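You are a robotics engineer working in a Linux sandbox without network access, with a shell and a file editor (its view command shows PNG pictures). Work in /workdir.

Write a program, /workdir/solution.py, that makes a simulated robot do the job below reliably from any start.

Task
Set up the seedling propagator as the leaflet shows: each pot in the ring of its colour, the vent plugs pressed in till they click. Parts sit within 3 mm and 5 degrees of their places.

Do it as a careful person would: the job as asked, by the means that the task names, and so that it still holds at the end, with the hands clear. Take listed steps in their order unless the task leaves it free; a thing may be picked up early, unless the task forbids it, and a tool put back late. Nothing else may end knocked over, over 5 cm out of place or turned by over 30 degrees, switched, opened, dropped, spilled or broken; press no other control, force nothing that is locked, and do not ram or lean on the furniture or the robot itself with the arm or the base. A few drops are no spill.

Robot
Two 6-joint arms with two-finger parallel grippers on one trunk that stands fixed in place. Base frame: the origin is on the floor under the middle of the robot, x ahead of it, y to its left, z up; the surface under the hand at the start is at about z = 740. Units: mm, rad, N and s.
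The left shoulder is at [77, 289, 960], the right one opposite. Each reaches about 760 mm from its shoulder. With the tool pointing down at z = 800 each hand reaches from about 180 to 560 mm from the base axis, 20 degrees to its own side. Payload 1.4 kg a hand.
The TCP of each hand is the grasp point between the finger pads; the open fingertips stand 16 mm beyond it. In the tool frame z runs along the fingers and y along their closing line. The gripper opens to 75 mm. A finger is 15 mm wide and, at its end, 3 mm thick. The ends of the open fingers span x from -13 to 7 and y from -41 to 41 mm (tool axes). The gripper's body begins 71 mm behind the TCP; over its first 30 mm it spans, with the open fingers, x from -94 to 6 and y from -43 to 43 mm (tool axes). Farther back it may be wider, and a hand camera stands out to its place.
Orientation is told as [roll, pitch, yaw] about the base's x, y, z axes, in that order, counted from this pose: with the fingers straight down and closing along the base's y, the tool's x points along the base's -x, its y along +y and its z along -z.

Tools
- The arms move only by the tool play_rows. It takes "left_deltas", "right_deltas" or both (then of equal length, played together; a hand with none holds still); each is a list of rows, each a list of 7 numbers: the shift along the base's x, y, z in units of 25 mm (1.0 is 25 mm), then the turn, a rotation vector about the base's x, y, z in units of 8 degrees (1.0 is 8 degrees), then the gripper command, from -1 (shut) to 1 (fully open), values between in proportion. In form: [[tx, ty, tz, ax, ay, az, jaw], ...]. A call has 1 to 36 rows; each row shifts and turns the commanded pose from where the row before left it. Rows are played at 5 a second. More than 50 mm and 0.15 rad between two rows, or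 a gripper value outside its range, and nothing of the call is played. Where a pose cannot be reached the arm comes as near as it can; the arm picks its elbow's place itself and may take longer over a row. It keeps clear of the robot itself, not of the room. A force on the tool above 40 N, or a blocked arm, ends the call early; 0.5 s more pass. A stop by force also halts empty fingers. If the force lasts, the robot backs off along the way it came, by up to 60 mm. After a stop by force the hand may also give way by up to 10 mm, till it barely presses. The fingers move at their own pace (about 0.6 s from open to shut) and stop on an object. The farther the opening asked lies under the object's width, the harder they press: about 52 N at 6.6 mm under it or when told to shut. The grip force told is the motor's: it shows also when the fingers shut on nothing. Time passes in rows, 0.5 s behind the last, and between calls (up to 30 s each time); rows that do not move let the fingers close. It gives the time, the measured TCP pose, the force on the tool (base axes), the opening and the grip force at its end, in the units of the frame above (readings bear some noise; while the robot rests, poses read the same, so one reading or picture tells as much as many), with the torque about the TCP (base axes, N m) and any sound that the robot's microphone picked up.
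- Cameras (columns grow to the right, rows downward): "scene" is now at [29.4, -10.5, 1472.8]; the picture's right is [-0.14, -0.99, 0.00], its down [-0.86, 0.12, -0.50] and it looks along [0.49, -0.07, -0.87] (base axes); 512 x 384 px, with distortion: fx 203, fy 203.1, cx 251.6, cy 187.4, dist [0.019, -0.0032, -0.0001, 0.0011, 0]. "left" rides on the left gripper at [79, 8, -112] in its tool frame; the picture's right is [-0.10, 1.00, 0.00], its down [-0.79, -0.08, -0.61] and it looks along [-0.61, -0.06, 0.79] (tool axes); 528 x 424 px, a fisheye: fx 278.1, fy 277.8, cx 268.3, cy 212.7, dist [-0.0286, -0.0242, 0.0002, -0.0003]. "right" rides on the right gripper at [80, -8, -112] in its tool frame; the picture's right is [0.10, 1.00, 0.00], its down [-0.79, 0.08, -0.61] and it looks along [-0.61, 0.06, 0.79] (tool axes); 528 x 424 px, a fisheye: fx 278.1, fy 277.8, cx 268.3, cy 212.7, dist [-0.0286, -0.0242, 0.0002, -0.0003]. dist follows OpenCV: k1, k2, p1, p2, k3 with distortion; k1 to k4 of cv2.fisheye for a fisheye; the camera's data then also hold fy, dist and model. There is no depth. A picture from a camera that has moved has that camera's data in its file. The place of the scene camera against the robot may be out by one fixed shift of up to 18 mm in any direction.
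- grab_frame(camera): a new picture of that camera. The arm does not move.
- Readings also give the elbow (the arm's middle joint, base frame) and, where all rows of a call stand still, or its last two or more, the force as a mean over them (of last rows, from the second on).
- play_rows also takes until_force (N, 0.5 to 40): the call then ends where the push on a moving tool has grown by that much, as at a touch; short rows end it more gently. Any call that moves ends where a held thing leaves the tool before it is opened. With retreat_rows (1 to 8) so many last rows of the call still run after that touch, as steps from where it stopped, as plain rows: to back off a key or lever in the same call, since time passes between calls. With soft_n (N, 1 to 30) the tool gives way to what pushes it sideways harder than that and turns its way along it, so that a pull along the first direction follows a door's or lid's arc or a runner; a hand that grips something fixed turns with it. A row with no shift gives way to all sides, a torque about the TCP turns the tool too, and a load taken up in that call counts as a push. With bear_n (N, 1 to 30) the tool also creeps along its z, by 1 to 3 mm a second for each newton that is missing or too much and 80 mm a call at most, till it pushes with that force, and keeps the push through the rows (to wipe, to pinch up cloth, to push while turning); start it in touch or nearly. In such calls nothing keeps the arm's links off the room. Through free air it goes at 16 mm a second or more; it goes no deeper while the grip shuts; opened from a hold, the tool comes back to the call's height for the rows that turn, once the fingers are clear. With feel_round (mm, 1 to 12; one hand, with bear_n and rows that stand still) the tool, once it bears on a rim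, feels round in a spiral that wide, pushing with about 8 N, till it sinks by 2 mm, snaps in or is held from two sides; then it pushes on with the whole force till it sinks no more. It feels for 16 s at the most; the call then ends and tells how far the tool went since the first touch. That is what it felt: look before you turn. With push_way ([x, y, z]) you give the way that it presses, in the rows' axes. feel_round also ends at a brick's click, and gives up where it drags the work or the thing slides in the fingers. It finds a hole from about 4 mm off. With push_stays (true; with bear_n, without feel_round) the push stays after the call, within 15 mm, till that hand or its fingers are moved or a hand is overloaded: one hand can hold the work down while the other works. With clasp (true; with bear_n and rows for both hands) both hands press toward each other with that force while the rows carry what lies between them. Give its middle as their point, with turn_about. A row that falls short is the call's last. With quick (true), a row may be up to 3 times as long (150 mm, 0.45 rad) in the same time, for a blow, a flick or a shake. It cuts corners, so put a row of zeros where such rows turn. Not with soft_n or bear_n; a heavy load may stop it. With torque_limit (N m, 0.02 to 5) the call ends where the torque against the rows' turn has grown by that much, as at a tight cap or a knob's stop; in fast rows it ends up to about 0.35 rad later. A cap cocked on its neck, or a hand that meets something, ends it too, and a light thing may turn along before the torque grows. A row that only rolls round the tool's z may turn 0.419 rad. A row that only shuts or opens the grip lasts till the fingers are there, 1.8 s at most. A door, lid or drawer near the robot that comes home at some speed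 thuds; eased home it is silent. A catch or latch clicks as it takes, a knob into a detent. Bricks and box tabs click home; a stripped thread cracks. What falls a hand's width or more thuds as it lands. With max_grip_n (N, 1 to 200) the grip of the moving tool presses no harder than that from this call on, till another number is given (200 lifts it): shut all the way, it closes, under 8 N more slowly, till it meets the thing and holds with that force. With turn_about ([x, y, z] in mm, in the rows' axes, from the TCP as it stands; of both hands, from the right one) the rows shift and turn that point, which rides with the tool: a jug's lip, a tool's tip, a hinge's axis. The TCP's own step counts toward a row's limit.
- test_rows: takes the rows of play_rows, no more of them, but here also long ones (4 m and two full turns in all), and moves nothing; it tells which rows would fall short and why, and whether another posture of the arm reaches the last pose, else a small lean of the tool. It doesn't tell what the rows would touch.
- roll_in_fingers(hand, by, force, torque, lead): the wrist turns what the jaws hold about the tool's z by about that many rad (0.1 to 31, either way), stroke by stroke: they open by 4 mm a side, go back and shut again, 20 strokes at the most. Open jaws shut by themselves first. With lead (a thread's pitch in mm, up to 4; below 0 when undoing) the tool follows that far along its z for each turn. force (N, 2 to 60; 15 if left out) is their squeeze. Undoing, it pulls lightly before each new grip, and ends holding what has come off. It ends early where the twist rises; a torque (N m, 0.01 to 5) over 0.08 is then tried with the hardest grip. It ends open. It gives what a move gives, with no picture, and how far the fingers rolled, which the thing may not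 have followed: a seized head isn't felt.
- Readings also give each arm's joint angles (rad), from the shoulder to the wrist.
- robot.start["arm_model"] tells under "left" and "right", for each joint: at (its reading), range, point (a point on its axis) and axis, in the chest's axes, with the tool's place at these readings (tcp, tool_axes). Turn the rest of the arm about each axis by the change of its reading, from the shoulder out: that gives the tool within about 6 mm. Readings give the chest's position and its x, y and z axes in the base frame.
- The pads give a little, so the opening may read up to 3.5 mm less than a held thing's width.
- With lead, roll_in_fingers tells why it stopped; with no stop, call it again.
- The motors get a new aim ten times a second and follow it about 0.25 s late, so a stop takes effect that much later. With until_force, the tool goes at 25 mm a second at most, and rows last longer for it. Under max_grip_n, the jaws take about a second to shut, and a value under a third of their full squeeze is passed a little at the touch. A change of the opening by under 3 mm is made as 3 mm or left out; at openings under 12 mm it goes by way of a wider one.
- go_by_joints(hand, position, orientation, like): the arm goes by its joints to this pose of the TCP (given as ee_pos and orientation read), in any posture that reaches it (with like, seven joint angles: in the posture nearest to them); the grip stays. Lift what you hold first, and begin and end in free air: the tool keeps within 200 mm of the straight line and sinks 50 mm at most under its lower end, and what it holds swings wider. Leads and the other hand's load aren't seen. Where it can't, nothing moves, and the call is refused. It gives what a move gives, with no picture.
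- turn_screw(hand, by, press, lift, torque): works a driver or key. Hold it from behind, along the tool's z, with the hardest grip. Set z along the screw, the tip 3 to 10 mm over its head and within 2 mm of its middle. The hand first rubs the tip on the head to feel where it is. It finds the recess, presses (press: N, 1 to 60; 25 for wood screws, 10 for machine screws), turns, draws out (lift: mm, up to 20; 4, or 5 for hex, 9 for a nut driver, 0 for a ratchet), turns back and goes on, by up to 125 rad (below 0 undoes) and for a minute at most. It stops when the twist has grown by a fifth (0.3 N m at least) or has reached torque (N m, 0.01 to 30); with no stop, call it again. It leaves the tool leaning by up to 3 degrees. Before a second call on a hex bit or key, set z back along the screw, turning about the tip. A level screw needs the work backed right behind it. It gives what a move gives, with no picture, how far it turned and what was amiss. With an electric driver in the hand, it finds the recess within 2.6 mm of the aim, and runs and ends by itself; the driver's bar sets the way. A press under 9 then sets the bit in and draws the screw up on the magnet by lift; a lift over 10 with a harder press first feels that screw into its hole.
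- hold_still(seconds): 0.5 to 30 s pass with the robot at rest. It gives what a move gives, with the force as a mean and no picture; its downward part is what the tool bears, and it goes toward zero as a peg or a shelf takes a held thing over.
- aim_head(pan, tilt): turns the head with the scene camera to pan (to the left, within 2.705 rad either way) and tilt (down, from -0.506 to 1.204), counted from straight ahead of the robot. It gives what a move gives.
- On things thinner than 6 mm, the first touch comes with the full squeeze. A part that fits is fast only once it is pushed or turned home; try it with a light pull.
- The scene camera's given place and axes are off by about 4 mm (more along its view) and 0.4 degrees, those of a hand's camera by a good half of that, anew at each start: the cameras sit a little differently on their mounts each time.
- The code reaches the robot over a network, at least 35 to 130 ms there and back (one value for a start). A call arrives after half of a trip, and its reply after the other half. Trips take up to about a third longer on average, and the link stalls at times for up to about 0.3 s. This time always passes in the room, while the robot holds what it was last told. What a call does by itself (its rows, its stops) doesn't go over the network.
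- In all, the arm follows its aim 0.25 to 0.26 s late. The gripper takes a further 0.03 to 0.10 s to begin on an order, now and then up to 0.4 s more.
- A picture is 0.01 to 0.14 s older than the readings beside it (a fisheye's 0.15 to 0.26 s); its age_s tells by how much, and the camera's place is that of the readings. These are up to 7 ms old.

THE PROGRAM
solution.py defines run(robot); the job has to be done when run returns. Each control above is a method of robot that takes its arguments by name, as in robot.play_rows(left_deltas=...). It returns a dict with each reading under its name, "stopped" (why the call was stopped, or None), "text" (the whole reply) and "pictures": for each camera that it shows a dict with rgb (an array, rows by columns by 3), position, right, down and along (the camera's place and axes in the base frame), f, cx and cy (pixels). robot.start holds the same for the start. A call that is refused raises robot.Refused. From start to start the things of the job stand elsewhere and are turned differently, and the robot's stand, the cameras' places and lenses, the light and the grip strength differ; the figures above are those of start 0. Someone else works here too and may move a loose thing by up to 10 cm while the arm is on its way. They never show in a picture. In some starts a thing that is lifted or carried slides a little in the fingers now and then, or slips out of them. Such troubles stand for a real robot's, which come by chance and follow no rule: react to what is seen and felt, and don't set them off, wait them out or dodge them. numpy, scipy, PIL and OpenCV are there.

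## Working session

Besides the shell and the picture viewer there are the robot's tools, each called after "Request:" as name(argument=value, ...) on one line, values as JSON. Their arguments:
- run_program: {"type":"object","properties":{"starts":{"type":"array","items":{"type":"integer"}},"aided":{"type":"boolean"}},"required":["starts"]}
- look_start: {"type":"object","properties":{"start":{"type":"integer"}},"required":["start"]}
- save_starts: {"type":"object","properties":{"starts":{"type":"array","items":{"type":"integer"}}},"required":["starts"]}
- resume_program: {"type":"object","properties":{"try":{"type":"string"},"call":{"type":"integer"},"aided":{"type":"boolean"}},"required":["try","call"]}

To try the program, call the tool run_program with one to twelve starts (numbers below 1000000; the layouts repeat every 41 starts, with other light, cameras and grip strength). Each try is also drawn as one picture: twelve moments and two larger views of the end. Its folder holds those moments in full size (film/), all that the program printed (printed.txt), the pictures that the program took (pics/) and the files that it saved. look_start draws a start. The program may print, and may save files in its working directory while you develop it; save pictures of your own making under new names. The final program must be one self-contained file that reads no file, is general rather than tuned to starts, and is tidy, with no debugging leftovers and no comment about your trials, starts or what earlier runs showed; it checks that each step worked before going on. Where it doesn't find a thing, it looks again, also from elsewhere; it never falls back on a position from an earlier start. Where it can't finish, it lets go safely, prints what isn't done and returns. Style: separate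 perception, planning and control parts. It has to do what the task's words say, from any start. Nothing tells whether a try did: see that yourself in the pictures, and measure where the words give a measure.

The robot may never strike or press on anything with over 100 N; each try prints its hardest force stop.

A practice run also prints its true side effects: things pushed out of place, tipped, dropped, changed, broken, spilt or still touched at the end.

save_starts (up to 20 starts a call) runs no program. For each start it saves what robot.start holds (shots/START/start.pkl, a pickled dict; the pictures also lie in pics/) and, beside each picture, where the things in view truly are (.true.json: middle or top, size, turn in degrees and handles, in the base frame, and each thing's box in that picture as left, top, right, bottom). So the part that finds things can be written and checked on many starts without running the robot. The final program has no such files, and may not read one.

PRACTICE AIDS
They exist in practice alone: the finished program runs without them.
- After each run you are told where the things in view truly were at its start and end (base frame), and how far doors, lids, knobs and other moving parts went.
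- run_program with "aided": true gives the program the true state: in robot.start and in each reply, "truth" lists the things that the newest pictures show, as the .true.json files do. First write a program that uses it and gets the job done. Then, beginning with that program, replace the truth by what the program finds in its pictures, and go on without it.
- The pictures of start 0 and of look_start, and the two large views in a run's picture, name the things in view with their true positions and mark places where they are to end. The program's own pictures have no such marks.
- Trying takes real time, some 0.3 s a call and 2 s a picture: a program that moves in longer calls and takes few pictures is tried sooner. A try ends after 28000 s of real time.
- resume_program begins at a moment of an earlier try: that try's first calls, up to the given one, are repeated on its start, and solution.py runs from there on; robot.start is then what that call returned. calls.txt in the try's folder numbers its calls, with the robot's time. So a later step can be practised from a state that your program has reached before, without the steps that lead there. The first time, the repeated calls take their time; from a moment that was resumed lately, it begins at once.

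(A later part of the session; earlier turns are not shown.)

```bash
cd /workdir && sed -n 1,300p src/e_control.py
```

```text
# ======================================================================================================================
# Control
# ======================================================================================================================

# Poses of the left hand (mirrored for the right) high above the table: x, y, z, tilt and yaw in degrees.
PARK = (230, 430, 1000, 0, 0)
SURVEYS = [[(430, 400, 970, 10, 0), (500, 250, 970, 15, 0), (400, 160, 970, 10, -10), (230, 120, 980, 0, -10), PARK],
           [(320, 540, 950, 0, 40), (500, 470, 950, 30, 0), (540, 330, 950, 30, -25), (500, 90, 950, 25, -10),
            (330, 60, 940, 5, -55), (290, 270, 950, -10, 0), PARK]]
# What a miss counts for (in mm) for each mm or rad along and about x, y and z.
MISS_WEIGHTS = np.array([1, 1, 0.4, 20, 20, 70])
# Where a part is tried in turn when it catches on a rim: mm along and across the line of sight.
PECKS = [(0, 0), (0, 0), (1.5, 0), (-1.5, 0), (0, 1.3), (0, -1.3), (2.8, 0), (-2.8, 0)]
MAX_ROUNDS, MAX_ATTEMPTS = 80, 10


class Mishap(Exception):
    """A move went wrong, and the job goes on from how things stand now."""


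class Unfinished(Exception):
    """A step of the job cannot be done."""


def raised(step, height):
    return step + np.r_[height * UP, 0, 0, 0]


class Hand:
    """Moves one arm and its gripper.

    Friction lets each joint rest anywhere in a band around its command. The band's middle drifts and is learnt.
    """
    BAND = np.array([0.0025, 0.019, 0.008, 0.006, 0.005, 0.004])
    STRIDE = 3.5

    def __init__(self, robot, side, belief):
        self.robot, self.side, self.arm = robot, side, Arm(side)
        tool = self.arm.forward(self._read_joints(robot.start))
        self.eye = Eye(self.arm, inverse(tool) @ camera_pose(robot.start["pictures"][side]), belief)
        self.jaw, self.parked, self.clicked, self.shot = 75.0, False, False, None
        self.move, self.width = None, 0.0
        self._read(robot.start)
        self.command, self.middle = self.joints, np.zeros(6)

    @property
    def tool(self):
        return self.eye.tool.world

    @property
    def held(self):
        return self.move.thing if self.move else None

    def _read_joints(self, reply):
        """The third of the seven readings belongs to no joint of these arms."""
        return np.delete(reply[self.side + "_joint angles"], 2)

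    def _read(self, reply):
        self.joints = self._read_joints(reply)
        self.opening, self.force = reply[self.side + "_opening"], np.array(reply[self.side + "_contact_force"])
        if self.held and self.held.kind.snaps and any(word in str(reply.get("heard")) for word in ("snap", "click")):
            self.clicked = True
        self.eye.posture.read(self.joints)

    def play(self, commands, rests=1, **options):
        """Plays commands for the joints, one a row."""
        rows, last = [], self.arm.forward(self.command)
        for pose in map(self.arm.forward, commands):
            step = step_between(last, pose)
            parts = int(max(length(step[:3]) / 48, length(step[3:]) / 0.14)) + 1
            rows, last = rows + [[*step[:3] / 25 / parts, *step[3:] / (8 * DEG) / parts]] * parts, pose
        rows = [[*map(float, row), self.jaw / 37.5 - 1] for row in rows + [[0] * 6] * rests]
        self.parked = False
        for first in range(0, len(rows), 36):
            reply = self.robot.play_rows(**{self.side + "_deltas": rows[first:first + 36]}, **options)
            self._read(reply)
            DBG.played(self, commands, reply)  # dbg
            if reply["stopped"] or "out of reach" in reply["text"]:
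                self.restart()
                raise Mishap(f"the {self.side} arm was stopped ({reply['stopped'] or 'out of reach'})")
        self.command = commands[-1] if len(commands) else self.command

    def restart(self):
        """Makes the pose in which the arm stands its commanded one."""
        reply = self.robot.hold_still(seconds=1.0)
        self._read(reply)
        self.command, self.middle = self.joints, np.zeros(6)
        with contextlib.suppress(self.robot.Refused):
            self._read(self.robot.go_by_joints(hand=self.side, position=reply[self.side + "_ee_pos"],
                                               orientation=reply[self.side + "_orientation"],
                                               like=reply[self.side + "_joint angles"]))

    def follow(self, waypoints, learn=True, rests=1):
        """Takes the joints through waypoints, with the command of each moving joint at the leading end of its band."""
        commands, last, ways = [], self.joints, np.zeros(6)
        for joints in waypoints:
            moving = np.abs(joints - last) > 0.0004
            ways, last = np.where(moving, np.sign(joints - last), ways), np.where(moving, joints, last)
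            command = last + self._bounded(self.middle, last) + ways * self.BAND
            commands.append(np.clip(command, *self.arm.LIMITS.T + [[0.005], [-0.005]]))
        self.play(commands, rests + 3 * int(min(self.joints[2], last[2]) < EASY_ELBOW + 0.15))
        lag = self.command - self.joints
        if np.abs(lag).max() > 0.15:
            DBG.note("RESTART", lag.round(3).tolist())  # dbg
            self.restart()
        elif learn:
            friction = np.where(ways, ways * self.BAND, np.clip(lag - self.middle, -self.BAND, self.BAND))
            self.middle = self._bounded(self.middle + 0.4 * (lag - friction - self.middle), self.joints)
        if self.held and self.opening < self.width - 3.5:
            raise Mishap(f"the {self.held.kind.name} slipped")

    @staticmethod
    def _bounded(middle, joints):
        """A nearly stretched arm falls shorter of its command than a bent one."""
        bound = 0.04 + 0.06 * ramp(joints[2], 0.8, 0.65)
        return np.clip(middle, -bound, bound)

    def relax(self):
        """Stops pushing on whatever the hand touches."""
        self.follow([self.joints])

    def travel(self, legs):
        """Follows legs of waypoints, each with a gentle start and end."""
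        waypoints = [self.joints]
        for leg in (leg for leg in legs if np.abs(leg[-1] - leg[0]).max() > 0.002):
            poses = [self.arm.forward(joints) for joints in leg]
            steps = np.array([step_between(*pair) for pair in zip(poses, poses[1:])])
            needs = [length(steps[:, :3]) / 28, length(steps[:, 3:]) / 0.085, np.abs(np.diff(leg, axis=0)).max(1) / 0.05]
            times = np.r_[0, np.cumsum(np.max(needs, 0) + 1e-6)]
            marks = times[-1] * (1 - np.cos(np.linspace(0, np.pi, int(times[-1]) + 5)[1:])) / 2
            waypoints += list(np.array([np.interp(marks, times, column) for column in leg.T]).T)
        self.follow(waypoints, rests=2)

    def go_high(self, x, y, z, tilt, yaw):
        """Goes straight to a pose high above the table, given as for the left hand."""
        axes = about_z(self.arm.sign * yaw * DEG) @ about_y(-tilt * DEG) @ FINGERS_DOWN
        self.travel([np.linspace(self.joints, self.arm.inverse(make_pose([x, self.arm.sign * y, z], axes)), 20)])

    def _change(self, frame, step, spare_shoulder):
        """The change of the joints for a small step of a frame that rides with the tool."""
        weights = np.array([1, 1, 1, 25, 25, 60])
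        slopes = self.arm.jacobian(self.joints + self.eye.posture.offsets, frame.world[:3, 3]) * weights[:, None]
        slopes[:, 1] *= not spare_shoulder
        return np.linalg.solve(slopes.T @ slopes + 4 * np.eye(6), slopes.T @ (step * weights))

    def steer(self, frame, step, spare_shoulder=False, learn=True, elbow=0.46):
        """Shifts a frame that rides with the tool, and turns the tool about it.

        The shoulder's joint sticks and then jumps, so small steps are left to the others, at the cost of a slight lean.
        """
        pivot = make_pose(frame.world[:3, 3])

        def way(count):
            tools = [nudged(pivot, step * k / count) @ inverse(pivot) @ self.tool for k in range(1, count + 1)]
            return self.arm.within(self.eye.joints_for(np.array(tools)), elbow)

        if length(step[:3]) > 9 and not spare_shoulder or length(step[3:]) > 0.06:
            rows = max(length(step[:3]) / 11, length(step[3:]) / 0.04, np.abs(way(1) - self.joints).max() / 0.035)
            waypoints = way(int(rows) + 2)
        else:
            change = self._change(frame, step, spare_shoulder or abs(self._change(frame, step, False)[1]) < 0.014)
            rows = int(np.abs(change).max() / 0.035) + 2
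            waypoints = self.arm.within(np.linspace(self.joints, self.joints + change, rows + 1)[1:])
        self.follow(waypoints, learn)

    def settle(self, frame, miss, tolerance):
        """Steers a frame that rides with the tool until its miss, as the readings give it, is within the tolerance."""
        for attempt in range(6):
            if length(miss() * MISS_WEIGHTS) < tolerance * (1 + 0.15 * attempt):
                break
            self.steer(frame, miss())

    def lower(self, frame, miss, floor):
        """Lowers a frame in short steps till it is this high above where it has no miss; tells if the way was free."""
        aim = -miss()[2]
        while aim > floor:
            aim = max(aim - self.STRIDE, floor)
            self.steer(frame, raised(miss(), aim), learn=False)
            lag = -miss()[2] - aim
            DBG.note("   lower", aim, miss(), self.force)  # dbg
            if lag > 8 or lag > 2.5 and self.force[2] > 3:
                return False
        return True

    def press(self, frame):
        """Pushes straight down, harder and harder, till something clicks. Each joint leads by its share of the load."""
        start, lead = self.command, self.arm.jacobian(self.joints, frame.world[:3, 3])[2] / -self.arm.STIFFNESS
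        force = 0
        while not self.clicked and force < 27:
            force += 3
            self.play([start + lead * (force - 1.5), start + lead * force])
        DBG.note("pressed", force, self.force, self.clicked)  # dbg
        self.play([start + lead * force * k / 3 for k in (2, 1, 0)])
        return self.clicked

    def rise(self, height):
        if height > 3:
            self.steer(self.eye.tool, raised(np.zeros(6), height), elbow=min(EASY_ELBOW, self.joints[2]))

    def set_jaw(self, opening, **options):
        self.jaw = float(opening)
        self.play([], rests=2, **options)

    def shoot(self):
        reply = self.robot.grab_frame(camera=self.side)
        DBG.shot(self, reply)  # dbg
        self.shot = Shot(self.eye, reply["pictures"][self.side], self.opening, self.held)
        return self.shot

    def park(self):
        if not self.parked:
            self.rise(920 - self.tool[2, 3])
            self.go_high(*PARK)
            self.parked = True


class Workplace:
    """Both hands and what they see: looking, searching, taking and putting."""

    def __init__(self, robot, parts):
        self.robot, self.scene, self.planner, self.aim = robot, Scene(parts), None, None
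        self.hands = {hand.eye: hand for hand in (Hand(robot, side, self.scene.belief) for side in ("left", "right"))}

    # Moving about

    def park(self, but=None):
        for hand in self.hands.values():
            if hand is not but:
                hand.park()

    def go_over(self, hand, tool, height=0.0, opening=None):
        """Takes a hand to some height over a pose, with the other one out of the way. An empty hand keeps high."""
        self.aim, tool = (hand.eye, tool), shifted(tool, height * UP)
        self.park(but=hand)
        if opening:
            hand.rise(SAFE_HEIGHT - hand.tool[2, 3])
            hand.jaw = float(opening)
        goal = hand.arm.within(hand.eye.joints_for(tool), EASY_ELBOW)
        hand.travel(self.planner.path(hand.eye, hand.joints, goal, opening or hand.opening, hand.held))
        if length(step_between(hand.tool, tool) * [1, 1, 1, 150, 150, 150]) > 40:
            raise Mishap(f"the {hand.side} hand did not get there")

    # Looking

    def begin(self):
        """Finds the leaflets with the head's camera and the parts with those of the hands."""
        self.park()
        self.robot.aim_head(pan=0.0, tilt=0.85)
        leaflets = find_leaflets(self.robot.grab_frame(camera="scene")["pictures"]["scene"])
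        self.survey()
        self.planner = Planner(self.scene, list(self.hands), leaflets)

    def survey(self):
        """Looks over the whole table for the lost parts, and again from elsewhere if one is still missing."""
        shots = []
        for poses in SURVEYS:
            self.park()
            for hand in self.hands.values():
                hand.jaw = 75.0
                for pose in poses:
                    hand.go_high(*pose)
                    shots.append(hand.shoot())
                    self.scene.calibrate(shots[-1])
                hand.parked = True
            self.scene.survey(shots)
            for hand in self.hands.values():
                hand.eye.move_to(hand.joints)
            DBG.scene(self, "survey")  # dbg
            if not self.scene.lost:
                return
        raise Unfinished("not found: " + ", ".join(thing.kind.name for thing in self.scene.lost))

    def look(self, hand, *shifted_things):
        """Takes a picture and updates the scene, allowing for some things having been shifted a little."""
        for thing in shifted_things:
            self.scene.belief.loosen(thing, thing.spread(2.5, yaw=1.5))
        tracks = self.scene.observe(hand.shoot())
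        DBG.tracks(self, hand, tracks)  # dbg
        return tracks

    def look_again(self, hand, *shifted_things):
        """Lets the arm come to rest and takes another picture, allowing for more play in the arm than is usual."""
        hand.play([], rests=4)
        self.scene.belief.loosen(hand.eye.tool, 3 * Eye.PLAY)
        DBG.note("AGAIN")  # dbg
        return self.look(hand, *shifted_things)

    def expect(self, hand, thing, tracks):
        """Makes sure that the picture shows a thing where it was seen last or, if it is hidden, what it is joined to."""
        def shows():
            joined = [track for other, track in tracks.items() if other.root is thing.root and track.good]
            return tracks[thing].good or tracks[thing].in_view < 0.5 and sum(track.count for track in joined) > 40

        if not shows():
            tracks = self.look_again(hand, thing.root)
        if not shows():
            self.scene.doubted.add(thing)
            raise Mishap(f"the {thing.kind.name} is not where it was")
```

```bash
cd /workdir && sed -n 301,600p src/e_control.py; cat tmp/dbg.py; cat tmp/exp_top.py; cat build.py
```

```text
    def check_load(self, hand, *shifted_things):
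        """Looks at the held part, which may have slid or turned between the pads."""
        thing = hand.held
        self.scene.belief.loosen(thing, SLIDING, PAD_MIDDLE)
        tracks = self.look(hand, *shifted_things)
        if tracks[thing].match < 0.75 and tracks[thing].in_view > 0.5:
            poses = [slid(thing.pose, angle * DEG, way) for angle in (-24, -12, 0, 12, 24) for way in (0, 4)]
            if self.scene.refit(thing, hand.shot, hand.eye.tool, poses, 3 * SLIDING, max(40, 0.7 * tracks[thing].count), 0.7):
                tracks = self.scene.observe(hand.shot)
        return tracks

    def try_seat(self, hand, thing, seat):
        """Tests in the last picture whether a part has come to rest on its seat after all."""
        pose = inverse(seat.parent.world) @ nudged(thing.world, seat.miss(thing))
        return self.scene.refit(thing, hand.shot, seat.parent, [pose], thing.spread(1, 1, 1, 1))

    def search(self, thing, seat):
        """Looks from several sides for a part that a picture has missed: in its place, on its seat and nearby."""
        shots, near_seat, glimpsed = [], seat and length(seat.miss(thing)[:2]) < 40, False
        for eye, tool in self.planner.outlooks(thing, [hand.shot for hand in self.hands.values()]):
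            hand = self.hands[eye]
            self.go_over(hand, tool, opening=75)
            track = self.look(hand, thing.root)[thing]
            if track.convincing or near_seat and self.try_seat(hand, thing, seat):
                self.scene.doubted.discard(thing)
                return True
            shots.append(hand.shot)
            if self.scene.relocate(thing, shots):
                DBG.note("relocated", thing.kind.name, thing.world[:3, 3])  # dbg
                return True
            glimpsed |= track.good and thing.parent is not None
        if glimpsed:
            self.scene.doubted.discard(thing)
        return glimpsed

    # Taking and putting

    def take(self, move):
        """Grips a part and lifts it."""
        hand, thing, grip = self.hands[move.eye], move.thing, move.grip
        tool, opening = thing.world @ move.hold, grip.opening(APPROACH_GAP)

        def miss(height):
            return lambda: raised(step_between(hand.tool, thing.world @ move.hold), height)

        self.go_over(hand, tool, max(HOVER, SAFE_HEIGHT - tool[2, 3]), opening)
        self.expect(hand, thing, self.look(hand, thing.root))
        for height, tolerance in ((grip.depth + 9, 2.5), (0, 1.6)):
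            if self.scene.turn_over(thing, hand.shot):
                raise Mishap(f"the {thing.kind.name} points the other way")
            hand.settle(hand.eye.tool, miss(height), tolerance)
            if not self.look(hand)[thing].good and self.look_again(hand)[thing].absent:
                raise Mishap(f"the {thing.kind.name} is not where it was")
        hand.settle(hand.eye.tool, miss(0), 1.0)
        DBG.note("grasp miss", miss(0)())  # dbg
        if length(miss(0)() * MISS_WEIGHTS) < 4:
            hand.set_jaw(0, max_grip_n=grip.squeeze)
        DBG.note("closed", hand.opening, grip.width)  # dbg
        if not -5 < hand.opening - grip.width < 3:
            hand.set_jaw(opening, max_grip_n=200)
            self.scene.doubted.add(thing)
            raise Mishap(f"the fingers missed the {thing.kind.name}")
        self.scene.attach(thing, hand.eye.tool, IN_HAND, squeezed(thing, move.hold, hand.tool))
        hand.move, hand.width, hand.clicked = move, hand.opening, False
        self.look(hand)
        hand.rise(20)
        self.check_load(hand)

    def put(self, hand, seat):
        """Sets the held part on a seat and lets go of it."""
        thing, (cost, tool) = hand.held, self.planner.seating(hand.move, seat)
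        if not np.isfinite(cost):
            DBG.note("seating", hand.eye.joints_for(seat.world @ inverse(thing.world) @ hand.tool).round(2).tolist())  # dbg
            raise Mishap(f"the {thing.kind.name} cannot be put down as it is held")
        if seat.parent and not thing.kind.is_round:
            self.go_over(hand, self.planner.beside(hand.shot, thing, shifted(tool, seat.hover * UP), seat.parent))
            self.expect(hand, seat.parent, self.check_load(hand, seat.parent))
            tool = self.planner.seating(hand.move, seat)[1]
        self.go_over(hand, tool, seat.hover)
        if seat.parent and thing.kind.is_round:
            self.expect(hand, seat.parent, self.check_load(hand, seat.parent.root))
        else:
            self.check_load(hand)
        hand.settle(thing, lambda: raised(seat.miss(thing), seat.hover - 22), 2.5)
        if seat.gates:
            if thing in self.scene.doubted:
                raise Mishap(f"the {thing.kind.name} does not show in the hand")
            self.guide_in(hand, seat)
        else:
            hand.lower(thing, lambda: seat.miss(thing), -4)
            self.check_load(hand)
        self.let_go(hand, seat)

    def guide_in(self, hand, seat):
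        """Lowers the held part through the seat's gates; where it catches it is lifted and tried a little aside."""
        thing, gates = hand.held, seat.gates
        ahead = unit((seat.world[:3, 3] - hand.eye.camera.world[:3, 3]) * [1, 1, 0])
        for along, across in PECKS:
            offset = np.r_[along * ahead + across * np.cross(UP, ahead), 0, 0, 0]

            def miss():
                return seat.miss(thing) + offset

            for (height, tolerance), (floor, _) in zip(gates, [*gates[1:], (-6, 0)]):
                self.line_up(hand, lambda: raised(miss(), height + 3), tolerance)
                hand.steer(thing, raised(miss(), height - 2.5), spare_shoulder=True, learn=False)
                DBG.note("entered", raised(miss(), height), hand.force)  # dbg
                if not hand.lower(thing, miss, floor + 3):
                    break
            if not hand.clicked:
                self.check_load(hand)
            DBG.note("down", seat.miss(thing), "fault", seat.fault(thing), hand.force)  # dbg
            if hand.clicked or seat.has_taken(thing) and (not thing.kind.snaps or hand.press(thing)):
                return
            left = -seat.miss(thing)[2]
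            gates = [gate for gate in seat.gates if gate[0] < left + 7] or seat.gates[-1:]
            hand.rise(gates[0][0] + 3 - left)
        raise Mishap(f"the {thing.kind.name} does not go in")

    def line_up(self, hand, miss, tolerance):
        """Steers and looks in turn till a picture shows the held part where it should be."""
        for _ in range(4):
            hand.settle(hand.held, miss, tolerance)
            self.look(hand)
            DBG.note("align", miss())  # dbg
            if length(miss() * MISS_WEIGHTS) < 1.4 * tolerance:
                return
        hand.settle(hand.held, miss, tolerance)

    def let_go(self, hand, seat):
        """Opens the fingers, draws them up and looks at how the part stands."""
        thing, grip = hand.held, hand.move.grip
        hand.relax()
        pose = thing.world if seat.parent else thing.rest.below(thing.world)
        self.scene.attach(thing, seat.parent, thing.spread(1, 1, 1, 1), pose)
        hand.move = None
        hand.set_jaw(grip.opening(RELEASE_GAP), max_grip_n=200)
        hand.rise(grip.depth + 14)
        convincing = self.look(hand)[thing].convincing
        if seat.parent and not (convincing and seat.fault(thing) < seat.tolerance):
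            self.try_seat(hand, thing, seat)
        if not convincing:
            self.scene.doubted.add(thing)
        DBG.note("released", seat.miss(thing), "fault", seat.fault(thing))  # dbg
        DBG.scene(self, "put", thing)  # dbg

    def empty_hands(self):
        """After a mishap, sets down what a hand still holds and notes what it has lost."""
        for hand in (hand for hand in self.hands.values() if hand.held):
            thing, move = hand.held, hand.move
            hand.play([], rests=4)
            if hand.opening < hand.width / 2:
                self.scene.attach(thing, None, thing.spread(5, yaw=3), thing.rest.below(thing.world))
                self.scene.doubted.add(thing)
                self.scene.fallen.add(thing)
                hand.move = None
            elif hand.clicked:
                self.let_go(hand, move.seat)
            else:
                hand.width = hand.opening
                seat = self.planner.aside(move)
                if seat is None:
                    raise Unfinished(f"there is no room to set the {thing.kind.name} down")
                self.put(hand, seat)

    def end(self):
        """Leaves nothing in the hands and takes them out of the way."""
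        for hand in self.hands.values():
            with contextlib.suppress(Mishap, self.robot.Refused):
                if hand.held:
                    thing, below = hand.held, Seat(None, hand.held.rest.below(hand.held.world))
                    hand.move = None
                    hand.lower(thing, lambda: raised(np.zeros(6), below.miss(thing)[2]), -4)
                    hand.set_jaw(min(hand.opening + 14, 75))
            for _ in range(3):
                with contextlib.suppress(Mishap, self.robot.Refused):
                    hand.park()


class Job:
    """The steps of the leaflet, each of them checked before the next begins."""

    def __init__(self, robot):
        tray, rack, dome, tube, gauge = (Thing(make()) for make in (make_tray, make_rack, make_dome, make_tube, make_float))
        pots, plugs = {colour: Thing(make_pot(colour)) for colour in RINGS}, [Thing(kind) for kind in [make_plug()] * 2]
        self.tray, self.plugs, self.steps = tray, plugs, [[rack], [tube], [gauge], list(pots.values()), [dome], plugs]
        self.seats = {rack: Seat(tray, make_pose(TRAY_FLOOR * UP), 3.0, [(LEDGE - TRAY_FLOOR, 1.3), (3.5, 0.6)]),
                      tube: Seat(rack, np.eye(4), 4.5, [(PLATE, 0.6)]),
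                      gauge: Seat(tube, make_pose(TUBE_FLOOR * UP), 4.5, [(40, 0.6)]),
                      dome: Seat(tray, make_pose(LEDGE * UP), 4.8, [(48, 2.5), (RIM - LEDGE, 0.8)])}
        for colour, pot in pots.items():
            self.seats[pot] = Seat(rack, make_pose([*RINGS[colour], 0]), 5.0, [(PLATE, 1.0)])
        for plug, x in zip(plugs, VENTS):
            self.seats[plug] = Seat(dome, make_pose([x, 0, ROOF - STUB]), 4.5, [(STUB, 0.6)])
        plain = [tray, rack, dome, pots["yellow"], pots["blue"], pots["orange"], gauge, *plugs]
        self.place = Workplace(robot, [*plain, pots["white"], tube])
        self.scene, self.done, self.snapped = self.place.scene, set(), set()
        self.attempts, self.searches = collections.Counter(), collections.Counter()
        self.tray_is_placed = False

    @property
    def to_do(self):
        return [thing for step in self.steps for thing in step if thing not in self.done]

    def run(self):
        self.place.begin()
        for _ in range(MAX_ROUNDS):
            try:
                self.place.empty_hands()
                self.clear_doubts()
                self.check_seats()
                if self.doubts():
                    continue
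                if not self.to_do:
                    return
                self.carry_out(self.next_move())
            except (Mishap, self.place.robot.Refused) as mishap:
                print(f"Trying again: {mishap}.")
                self.place.planner.shun(*self.place.aim)
                DBG.note("MISHAP", str(mishap))  # dbg
        raise Unfinished("too much went wrong")

    def doubts(self):
        """The parts that a picture has missed, but for those under the dome and those that were often missed wrongly."""
        covered = [thing for step in self.steps[:4] for thing in step] if self.steps[4][0] in self.done else []
        return [thing for thing in self.scene.parts
                if thing in self.scene.doubted and thing not in covered and self.searches[thing] < 3]

    def clear_doubts(self):
        while self.doubts():
            thing = self.doubts()[0]
            seat, was_done = self.seats.get(thing), thing in self.done
            DBG.note("SEARCH", thing.kind.name); DBG.focus = [thing]  # dbg
            self.searches[thing] += 1
            if self.place.search(thing, seat):
                if was_done and thing.parent is not seat.parent:
                    self.done.discard(thing)
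            elif was_done:
                self.scene.doubted.discard(thing)
            else:
                self.scene.lost.add(thing)
                self.place.survey()

    def check_seats(self):
        """Ticks off the parts that are seen on their seats. After the last of several, their base is looked over."""
        for step in self.steps:
            for thing in (thing for thing in step if thing not in self.done):
                seat = self.seats[thing]
                fits = seat.fault(thing) < seat.tolerance * (0.9 + 0.1 * self.attempts[thing])
                if thing.parent is seat.parent and (thing in self.snapped if thing.kind.snaps else fits):
                    self.scene.attach(thing, seat.parent, thing.spread(0.6, 0.1, 0.1, 0.4), seat.settled(thing))
                    self.done.add(thing)
                    DBG.note("DONE", thing.kind.name)  # dbg
                    if len(step) > 1 and self.done.issuperset(step):
                        self.scene.doubted.add(seat.parent)
                        self.searches.clear()

    def next_move(self):
        planner = self.place.planner
        if not self.tray_is_placed:
            places = {self.tray: np.eye(4)}
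            for thing in self.to_do:
                places[thing] = places[self.seats[thing].parent] @ self.seats[thing].pose
            move = planner.tray_move(self.tray, {thing: places[thing] for thing in self.to_do})
            if move and self.attempts[self.tray] < 3:
                return move
            self.tray_is_placed = True
        things = [thing for thing in next(step for step in self.steps if self.to_do[0] in step) if thing not in self.done]
        if things == self.plugs:
            self.seats.update(zip(things, planner.pair_off(things, [self.seats[thing] for thing in things])))
        return planner.first_of({thing: self.seats[thing] for thing in things})

    def carry_out(self, move):
        thing, hand = move.thing, self.place.hands[move.eye]
        if not np.isfinite(move.cost):
            raise Unfinished(f"there is no way to bring the {thing.kind.name} to its place")
        if self.attempts[thing] >= MAX_ATTEMPTS:
            raise Unfinished(f"the {thing.kind.name} could not be fitted")
        DBG.move(thing, move)  # dbg
        self.attempts[thing] += 1
        self.searches[thing] = 0
        self.place.take(move)
        try:
            self.place.put(hand, move.seat)
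        finally:
            if hand.clicked and thing.kind.snaps:
                self.snapped.add(thing)
        self.tray_is_placed = True


def run(robot):
    job = Job(robot)
    try:
        job.run()
        print("The propagator is set up.")
    except (Unfinished, Mishap, robot.Refused) as reason:
        print(f"Stopped: {reason}. Not in place: {', '.join(thing.kind.name for thing in job.to_do)}.")
    job.place.end()


import pickle, time, traceback
np.set_printoptions(precision=1, suppress=True, linewidth=200)
NAMES = {'green water tray': 'tray', 'grey pot rack': 'rack', 'clear dome': 'dome', 'black gauge tube': 'tube', 'orange float': 'float', 'red vent plug': 'plug', **{c + ' seedling pot': c + ' pot' for c in RINGS}}
class Dbg:
    def __init__(s): s.log = []; s.truth = []; s.t = 0; s.n = 0; s.focus = None; s.out = open('dbg.txt', 'w'); s.moves = 0
    def fmt(s, a):
        if isinstance(a, np.ndarray) and a.shape == (6,): return str(a[:3].round(1)) + str((a[3:] / DEG).round(1))
        return str(round(a, 2) if isinstance(a, float) else a)
    def note(s, *a): print(f'{s.t:6.1f}', *map(s.fmt, a), file=s.out, flush=True)
    def played(s, hand, commands, r):
        s.t = r['time']; s.moves += 1
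        s.log.append(('play', hand.side, np.array(commands), hand.joints, hand.middle.copy(), hand.force, hand.opening, s.t))
        if r['stopped']: s.note('STOPPED', r['stopped'], hand.force, hand.opening)
        extra = [l for l in r['text'].splitlines() if l.strip() and not l.startswith(('time', 'left_', 'right_', 'chest', 'head pan', 'left joints allow', 'right joints allow'))]
        if extra: s.note('TEXT', str(extra)[:300])
    def shot(s, hand, r):
        s.truth = r.get('truth') or []; s.n += 1; s.pic = r['pictures'][hand.side]
        s.log.append(('shot', hand.side, s.n, hand.joints, hand.opening, {k: v for k, v in s.pic.items() if k != 'rgb'}, s.truth, s.t))
    def err(s, th):
        T = [t for t in s.truth if NAMES.get(t['name']) == th.kind.name]
        if not T: return ''
        c = carry(th.world, [0, 0, th.kind.height / 2]); t = min(T, key=lambda t: length(c - t['centre']))
        return f"e{(c - t['centre']).round(1)}" + ('' if th.kind.is_round else f"y{((heading(th.world) / DEG - t['yaw']) + 90) % 180 - 90:.1f}") + f"t{lean(th.world) / DEG:.1f}/{t['tilt']}"
    def tracks(s, job, hand, tracks):
        s.log.append(('fit', hand.side, s.n, hand.eye.camera.world, hand.tool, [(t.kind.name, t.world, k.count, k.match, k.fill, k.seen) for t, k in tracks.items()]))
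        f = [t for t in (s.focus or []) if t in tracks]
        bad = [f'{t.kind.name}:{k.match:.2f}' for t, k in tracks.items() if t not in f and not k.good and k.in_view > 0.7]
        s.note(f'  #{s.n} m{s.moves}', *[f'{t.kind.name} {tracks[t].count}/{tracks[t].match:.2f} {s.err(t)}' for t in f], *(['BAD'] + bad if bad else [])); s.moves = 0
    def scene(s, job, tag, thing=None):
        if thing is None: s.note(tag, *[f'{t.kind.name}{t.world[:2, 3].round()}' for t in job.scene.things])
        s.save()
    def move(s, thing, m):
        s.focus = [thing] + (m.seat.parent.lineage()[:1] if m.seat.parent else [])
        s.note('MOVE', thing.kind.name, m.eye.arm.side, 'w', m.grip.width, 'tilt', round(np.degrees(np.arcsin(-m.hold[2, 0]))), 'cost', float(m.cost), 'from', thing.world[:3, 3].round(), 'to', m.seat.world[:3, 3].round(), 'cpu', round(time.process_time()))
    def save(s): pickle.dump(s.log, open('log.pkl', 'wb'))
DBG = Dbg()
_run = run
def run(robot):
    try: _run(robot)
    except Exception: DBG.note(traceback.format_exc()); print(traceback.format_exc()[-600:])
    DBG.note('END cpu', round(time.process_time()), 'pics', DBG.n); DBG.save()

# practice only: lays some parts down, then makes the program forget it
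_begin=Workplace.begin
def begin(self):
    _begin(self); rng=np.random.default_rng(int(abs(self.robot.start['left_ee_pos'][0])*10)); P=self.planner; S=self.scene
    by=lambda n:[t for t in S.parts if t.kind.name==n]
    laid=[]
    for thing,k in [(by('float')[0],1),(by('tube')[0],1),(by(rng.choice(['yellow','blue','orange'])+' pot')[0],1),(by('white pot')[0],1),(by('plug')[0],1),(by('plug')[0],2)]:
        if thing.rest is not thing.kind.rests[k-1] or (k==2 and rng.random()<0.5): continue
        try:
            relief=P.relief(thing); spots=relief.free_spots(thing.kind,thing.kind.rests[k],26); start=P._ends(thing,thing.world,relief)
            moves=[P._move(thing,start,P._ends(thing,s,relief),0,Seat(None,s)) for s in make_pose(16*UP)@spots[rng.permutation(len(spots))[:150]]]
            good=[m for m in moves if m.cost<=cheapest(moves).cost+4]; m=good[0]
            if not np.isfinite(m.cost): DBG.note('cannot lay',thing.kind.name); continue
            DBG.move(thing,m); self.take(m); self.put(self.hands[m.eye],m.seat)
            if thing not in laid: laid.append(thing)
        except Mishap as e:
            DBG.note('MISHAP','laying',str(e)); self.empty_hands()
    DBG.note('LAID',*[f'{t.kind.name}{t.world[:3,3].round()}{t.world[:3,2].round(1)}' for t in laid])
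    for t in laid:
        S.attach(t,None,spread(5),make_pose([*(t.world[:2,3]+rng.normal(0,20,2)),TABLE])); S.doubted.add(t); S.fallen.add(t)
Workplace.begin=begin
import glob,sys
src=''.join(open(f).read() for f in sorted(glob.glob('/workdir/src/[a-z]_*.py')))
if len(sys.argv)>1 and sys.argv[1]=='final':
    src=''.join(l for l in src.splitlines(True) if not l.rstrip().endswith('# dbg'))
else:
    src+=open('/workdir/tmp/dbg.py').read()
    for f in sys.argv[1:]: src+=open(f).read()
compile(src,'solution.py','exec'); open('/workdir/solution.py','w').write(src); print(len(src.splitlines()),'lines')
```

```bash
cd /workdir && export OMP_NUM_THREADS=1 OPENBLAS_NUM_THREADS=1 && python build.py && cat tmp/smoke.py && timeout 500 python tmp/smoke.py 018_start29 45 6 2>&1 | tail -15; cat tmp/sum.py; cat tmp/show.py
```

```text
2157 lines
# smoke test: replays a run's pictures to the program (kinematic robot), till they run out
import sys; args=sys.argv[1:]; sys.argv=sys.argv[:1]+['smoke']
src=open('/workdir/tmp/fake.py').read(); exec(src[:src.index('def _obs')])
show=open('/workdir/tmp/show.py').read(); exec(show[show.index('def load'):show.index('def view_of')])
d='/workdir/runs/'+args[0]; S=load(d); left=[S[n] for n in sorted(S)][:int(args[1]) if len(args)>1 else 40]
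class Out(BaseException): pass
class Replay(Fake):
    def grab_frame(s,camera):
        if camera=='scene': return s.reply()
        if not left: raise Out
        e=left.pop(0); s.last=e; return dict(pictures={camera:dict(e['pic'],rgb=cv2.imread(e['file'])[...,::-1])},truth=e['truth'])
_shoot=Hand.shoot
def shoot(self):
    if left: R.q[self.side]=self.joints=left[0]['joints']; self.eye.posture.read(self.joints); self.command=self.joints; R.cmd[self.side]=self.arm.forward(self.joints)
    return _shoot(self)
Hand.shoot=shoot
_take=Workplace.take
def take(self,move): R.width=move.grip.width; return _take(self,move)
Workplace.take=take
R=Replay(int(args[0].split('start')[1])%41)
try: run(R)
except Out: pass
print(os.popen(r'grep -v "lower\|align" dbg.txt | cut -c1-150 | tail -%s'%(args[2] if len(args)>2 else 12)).read())
 179.8   #44 m13 float 15/0.99 e[ 0.5 -2.1 -2. ]t0.2/1 tube 20/0.92 e[ 0.9 -2.5 -0.4]t0.1/0 BAD dome:0.41
 179.8 down [ 0.4 -0.4  1.6][-0.1  0.1 -0. ] fault 1.73 [0 0 0]
 183.4   #45 m3 float 26/0.83 e[ 1.1 -1.9 -1.8]t0.0/0 tube 22/0.89 e[ 1.3 -2.4 -0.4]t0.1/0
 183.4 released [ 0.3 -0.6  1.5][-0.1 -0.1  0. ] fault 1.6
 183.4 DONE float
 183.4 MOVE orange pot right w 42 tilt -15 cost 4.96 from [ 200. -543.  740.] to [ 394. -177.  743.] cpu 58

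# compact per-move summary of a run's dbg.txt
import sys,re,glob
for d in [x for a in sys.argv[1:] for x in sorted(glob.glob(f'/workdir/runs/{a}*' if '_' not in a else f'/workdir/runs/{a}'))]:
    out=[]; 
    for l in open(d+'/dbg.txt'):
        w=l.split()
        if len(w)<2: continue
        t=w[0]
        if w[1]=='MOVE':
            m=re.search(r'MOVE (.*) (left|right) w (\d+) tilt (\S+) cost (\S+) from \[(.*?)\] to \[(.*?)\]',l); z=float(m[7].split()[2])
            out.append(f"\n  {float(t):4.0f} {m[1]} {m[2][0]}{m[3]}/{m[4]}({float(m[5]):.1f}){'>' if z<741 else ''}")
        elif w[1]=='down': out.append('d'+re.search(r'fault (\S+)',l)[1][:4])
        elif w[1]=='wiggled': out.append('w'+re.search(r'fault (\S+)',l)[1][:4])
        elif w[1] in('RESTART','AGAIN'): out.append(w[1])
        elif w[1]=='align': out.append('.')
        elif w[1]=='released': out.append('r'+w[-1][:4])
        elif w[1]=='pressed': out.append('P'+w[2]+('' if w[-1]=='True' else '!'))
        elif w[1]=='DONE': out.append('ok')
        elif w[1]=='SEARCH': out.append('S:'+w[2])
        elif w[1]=='relocated': out.append('reloc')
        elif w[1]=='refit' and w[-1]=='True': out.append('RF'+w[3])
        elif w[1]=='MISHAP': out.append('['+' '.join(w[2:])[:60]+']')
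        elif w[1]=='survey' and out: out.append('SURVEY')
        elif w[1]=='END': out.append('END '+t)
        elif 'Traceback' in l: out.append('TRACEBACK')
        elif w[1]=='TEXT' and 'stops so far' not in l and 'snap' not in l: out.append('T:'+l[13:90].strip())
    print(d.split('/')[-1],re.sub(r'\. (?=\.)','.',' '.join(out)))
# usage: show.py rundir scale cols n[:name[:half]] ...   overlays of fitted models on the n-th shot (name prefixed by ! = no dots)
exec(open('/workdir/tmp/dev.py').read())
KINDS={k.name:k for k in [make_tray(),make_rack(),make_dome(),*map(make_pot,RINGS),make_float(),make_plug(),make_tube()]}
def load(d):
    L=pickle.load(open(d+'/log.pkl','rb')); files=[f for f in sorted(glob.glob(d+'/pics/*.png'),key=lambda f:int(os.path.basename(f).split('_')[0])) if 'scene' not in f and not os.path.basename(f).startswith('000')]
    S={e[2]:dict(side=e[1],joints=e[3],opening=e[4],pic=e[5],truth=e[6],t=e[7]) for e in L if e[0]=='shot'}
    for n,f in zip(sorted(S),files): S[n]['file']=f
    for e in L:
        if e[0]=='fit': S[e[2]].update(cam=e[3],tool=e[4],things=e[5])
    return S
def view_of(s):
    p=dict(s['pic']); p['rgb']=cv2.imread(s['file'])[...,::-1]; return View(p,s.get('cam',cam_of(p)))
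if __name__=='__main__':
    d=sys.argv[1]; S=load(d if '/' in d else 'runs/'+d); sc=float(sys.argv[2]); ims=[]
    for a in sys.argv[4:]:
        a=a.split(':'); s=S[int(a[0])]; v=view_of(s); uv=[]; box=None; plain=len(a)>1 and a[1].startswith('!')
        for name,T,c,m,f,_ in s.get('things',[]):
            P=KINDS[name].edges(carry(inverse(T),s['cam'][:3,3]),0.02)[0]; px=v.pixels(carry(inverse(s['cam'])@T,P))
            if c and not plain: uv.append((px,(0,0,255) if m>0.42 else (255,0,255)))
            if len(a)>1 and name.startswith(a[1].strip('!')) and c:
                ctr=v.pixels(carry(inverse(s['cam'])@T,KINDS[name].hull.centre)); h=float(a[2]) if len(a)>2 else 150
                if box is None or c>cbest: box=(ctr[0]-h,ctr[1]-h*0.8,ctr[0]+h,ctr[1]+h*0.8); cbest=c
        k=sc*150/(float(a[2]) if len(a)>2 else 150) if box else sc
        im=dots(v.rgb,uv,k,box); cv2.putText(im,a[0],(4,16),0,0.55,(0,255,255),2); ims.append(im)
    mont(ims,int(sys.argv[3]))
```

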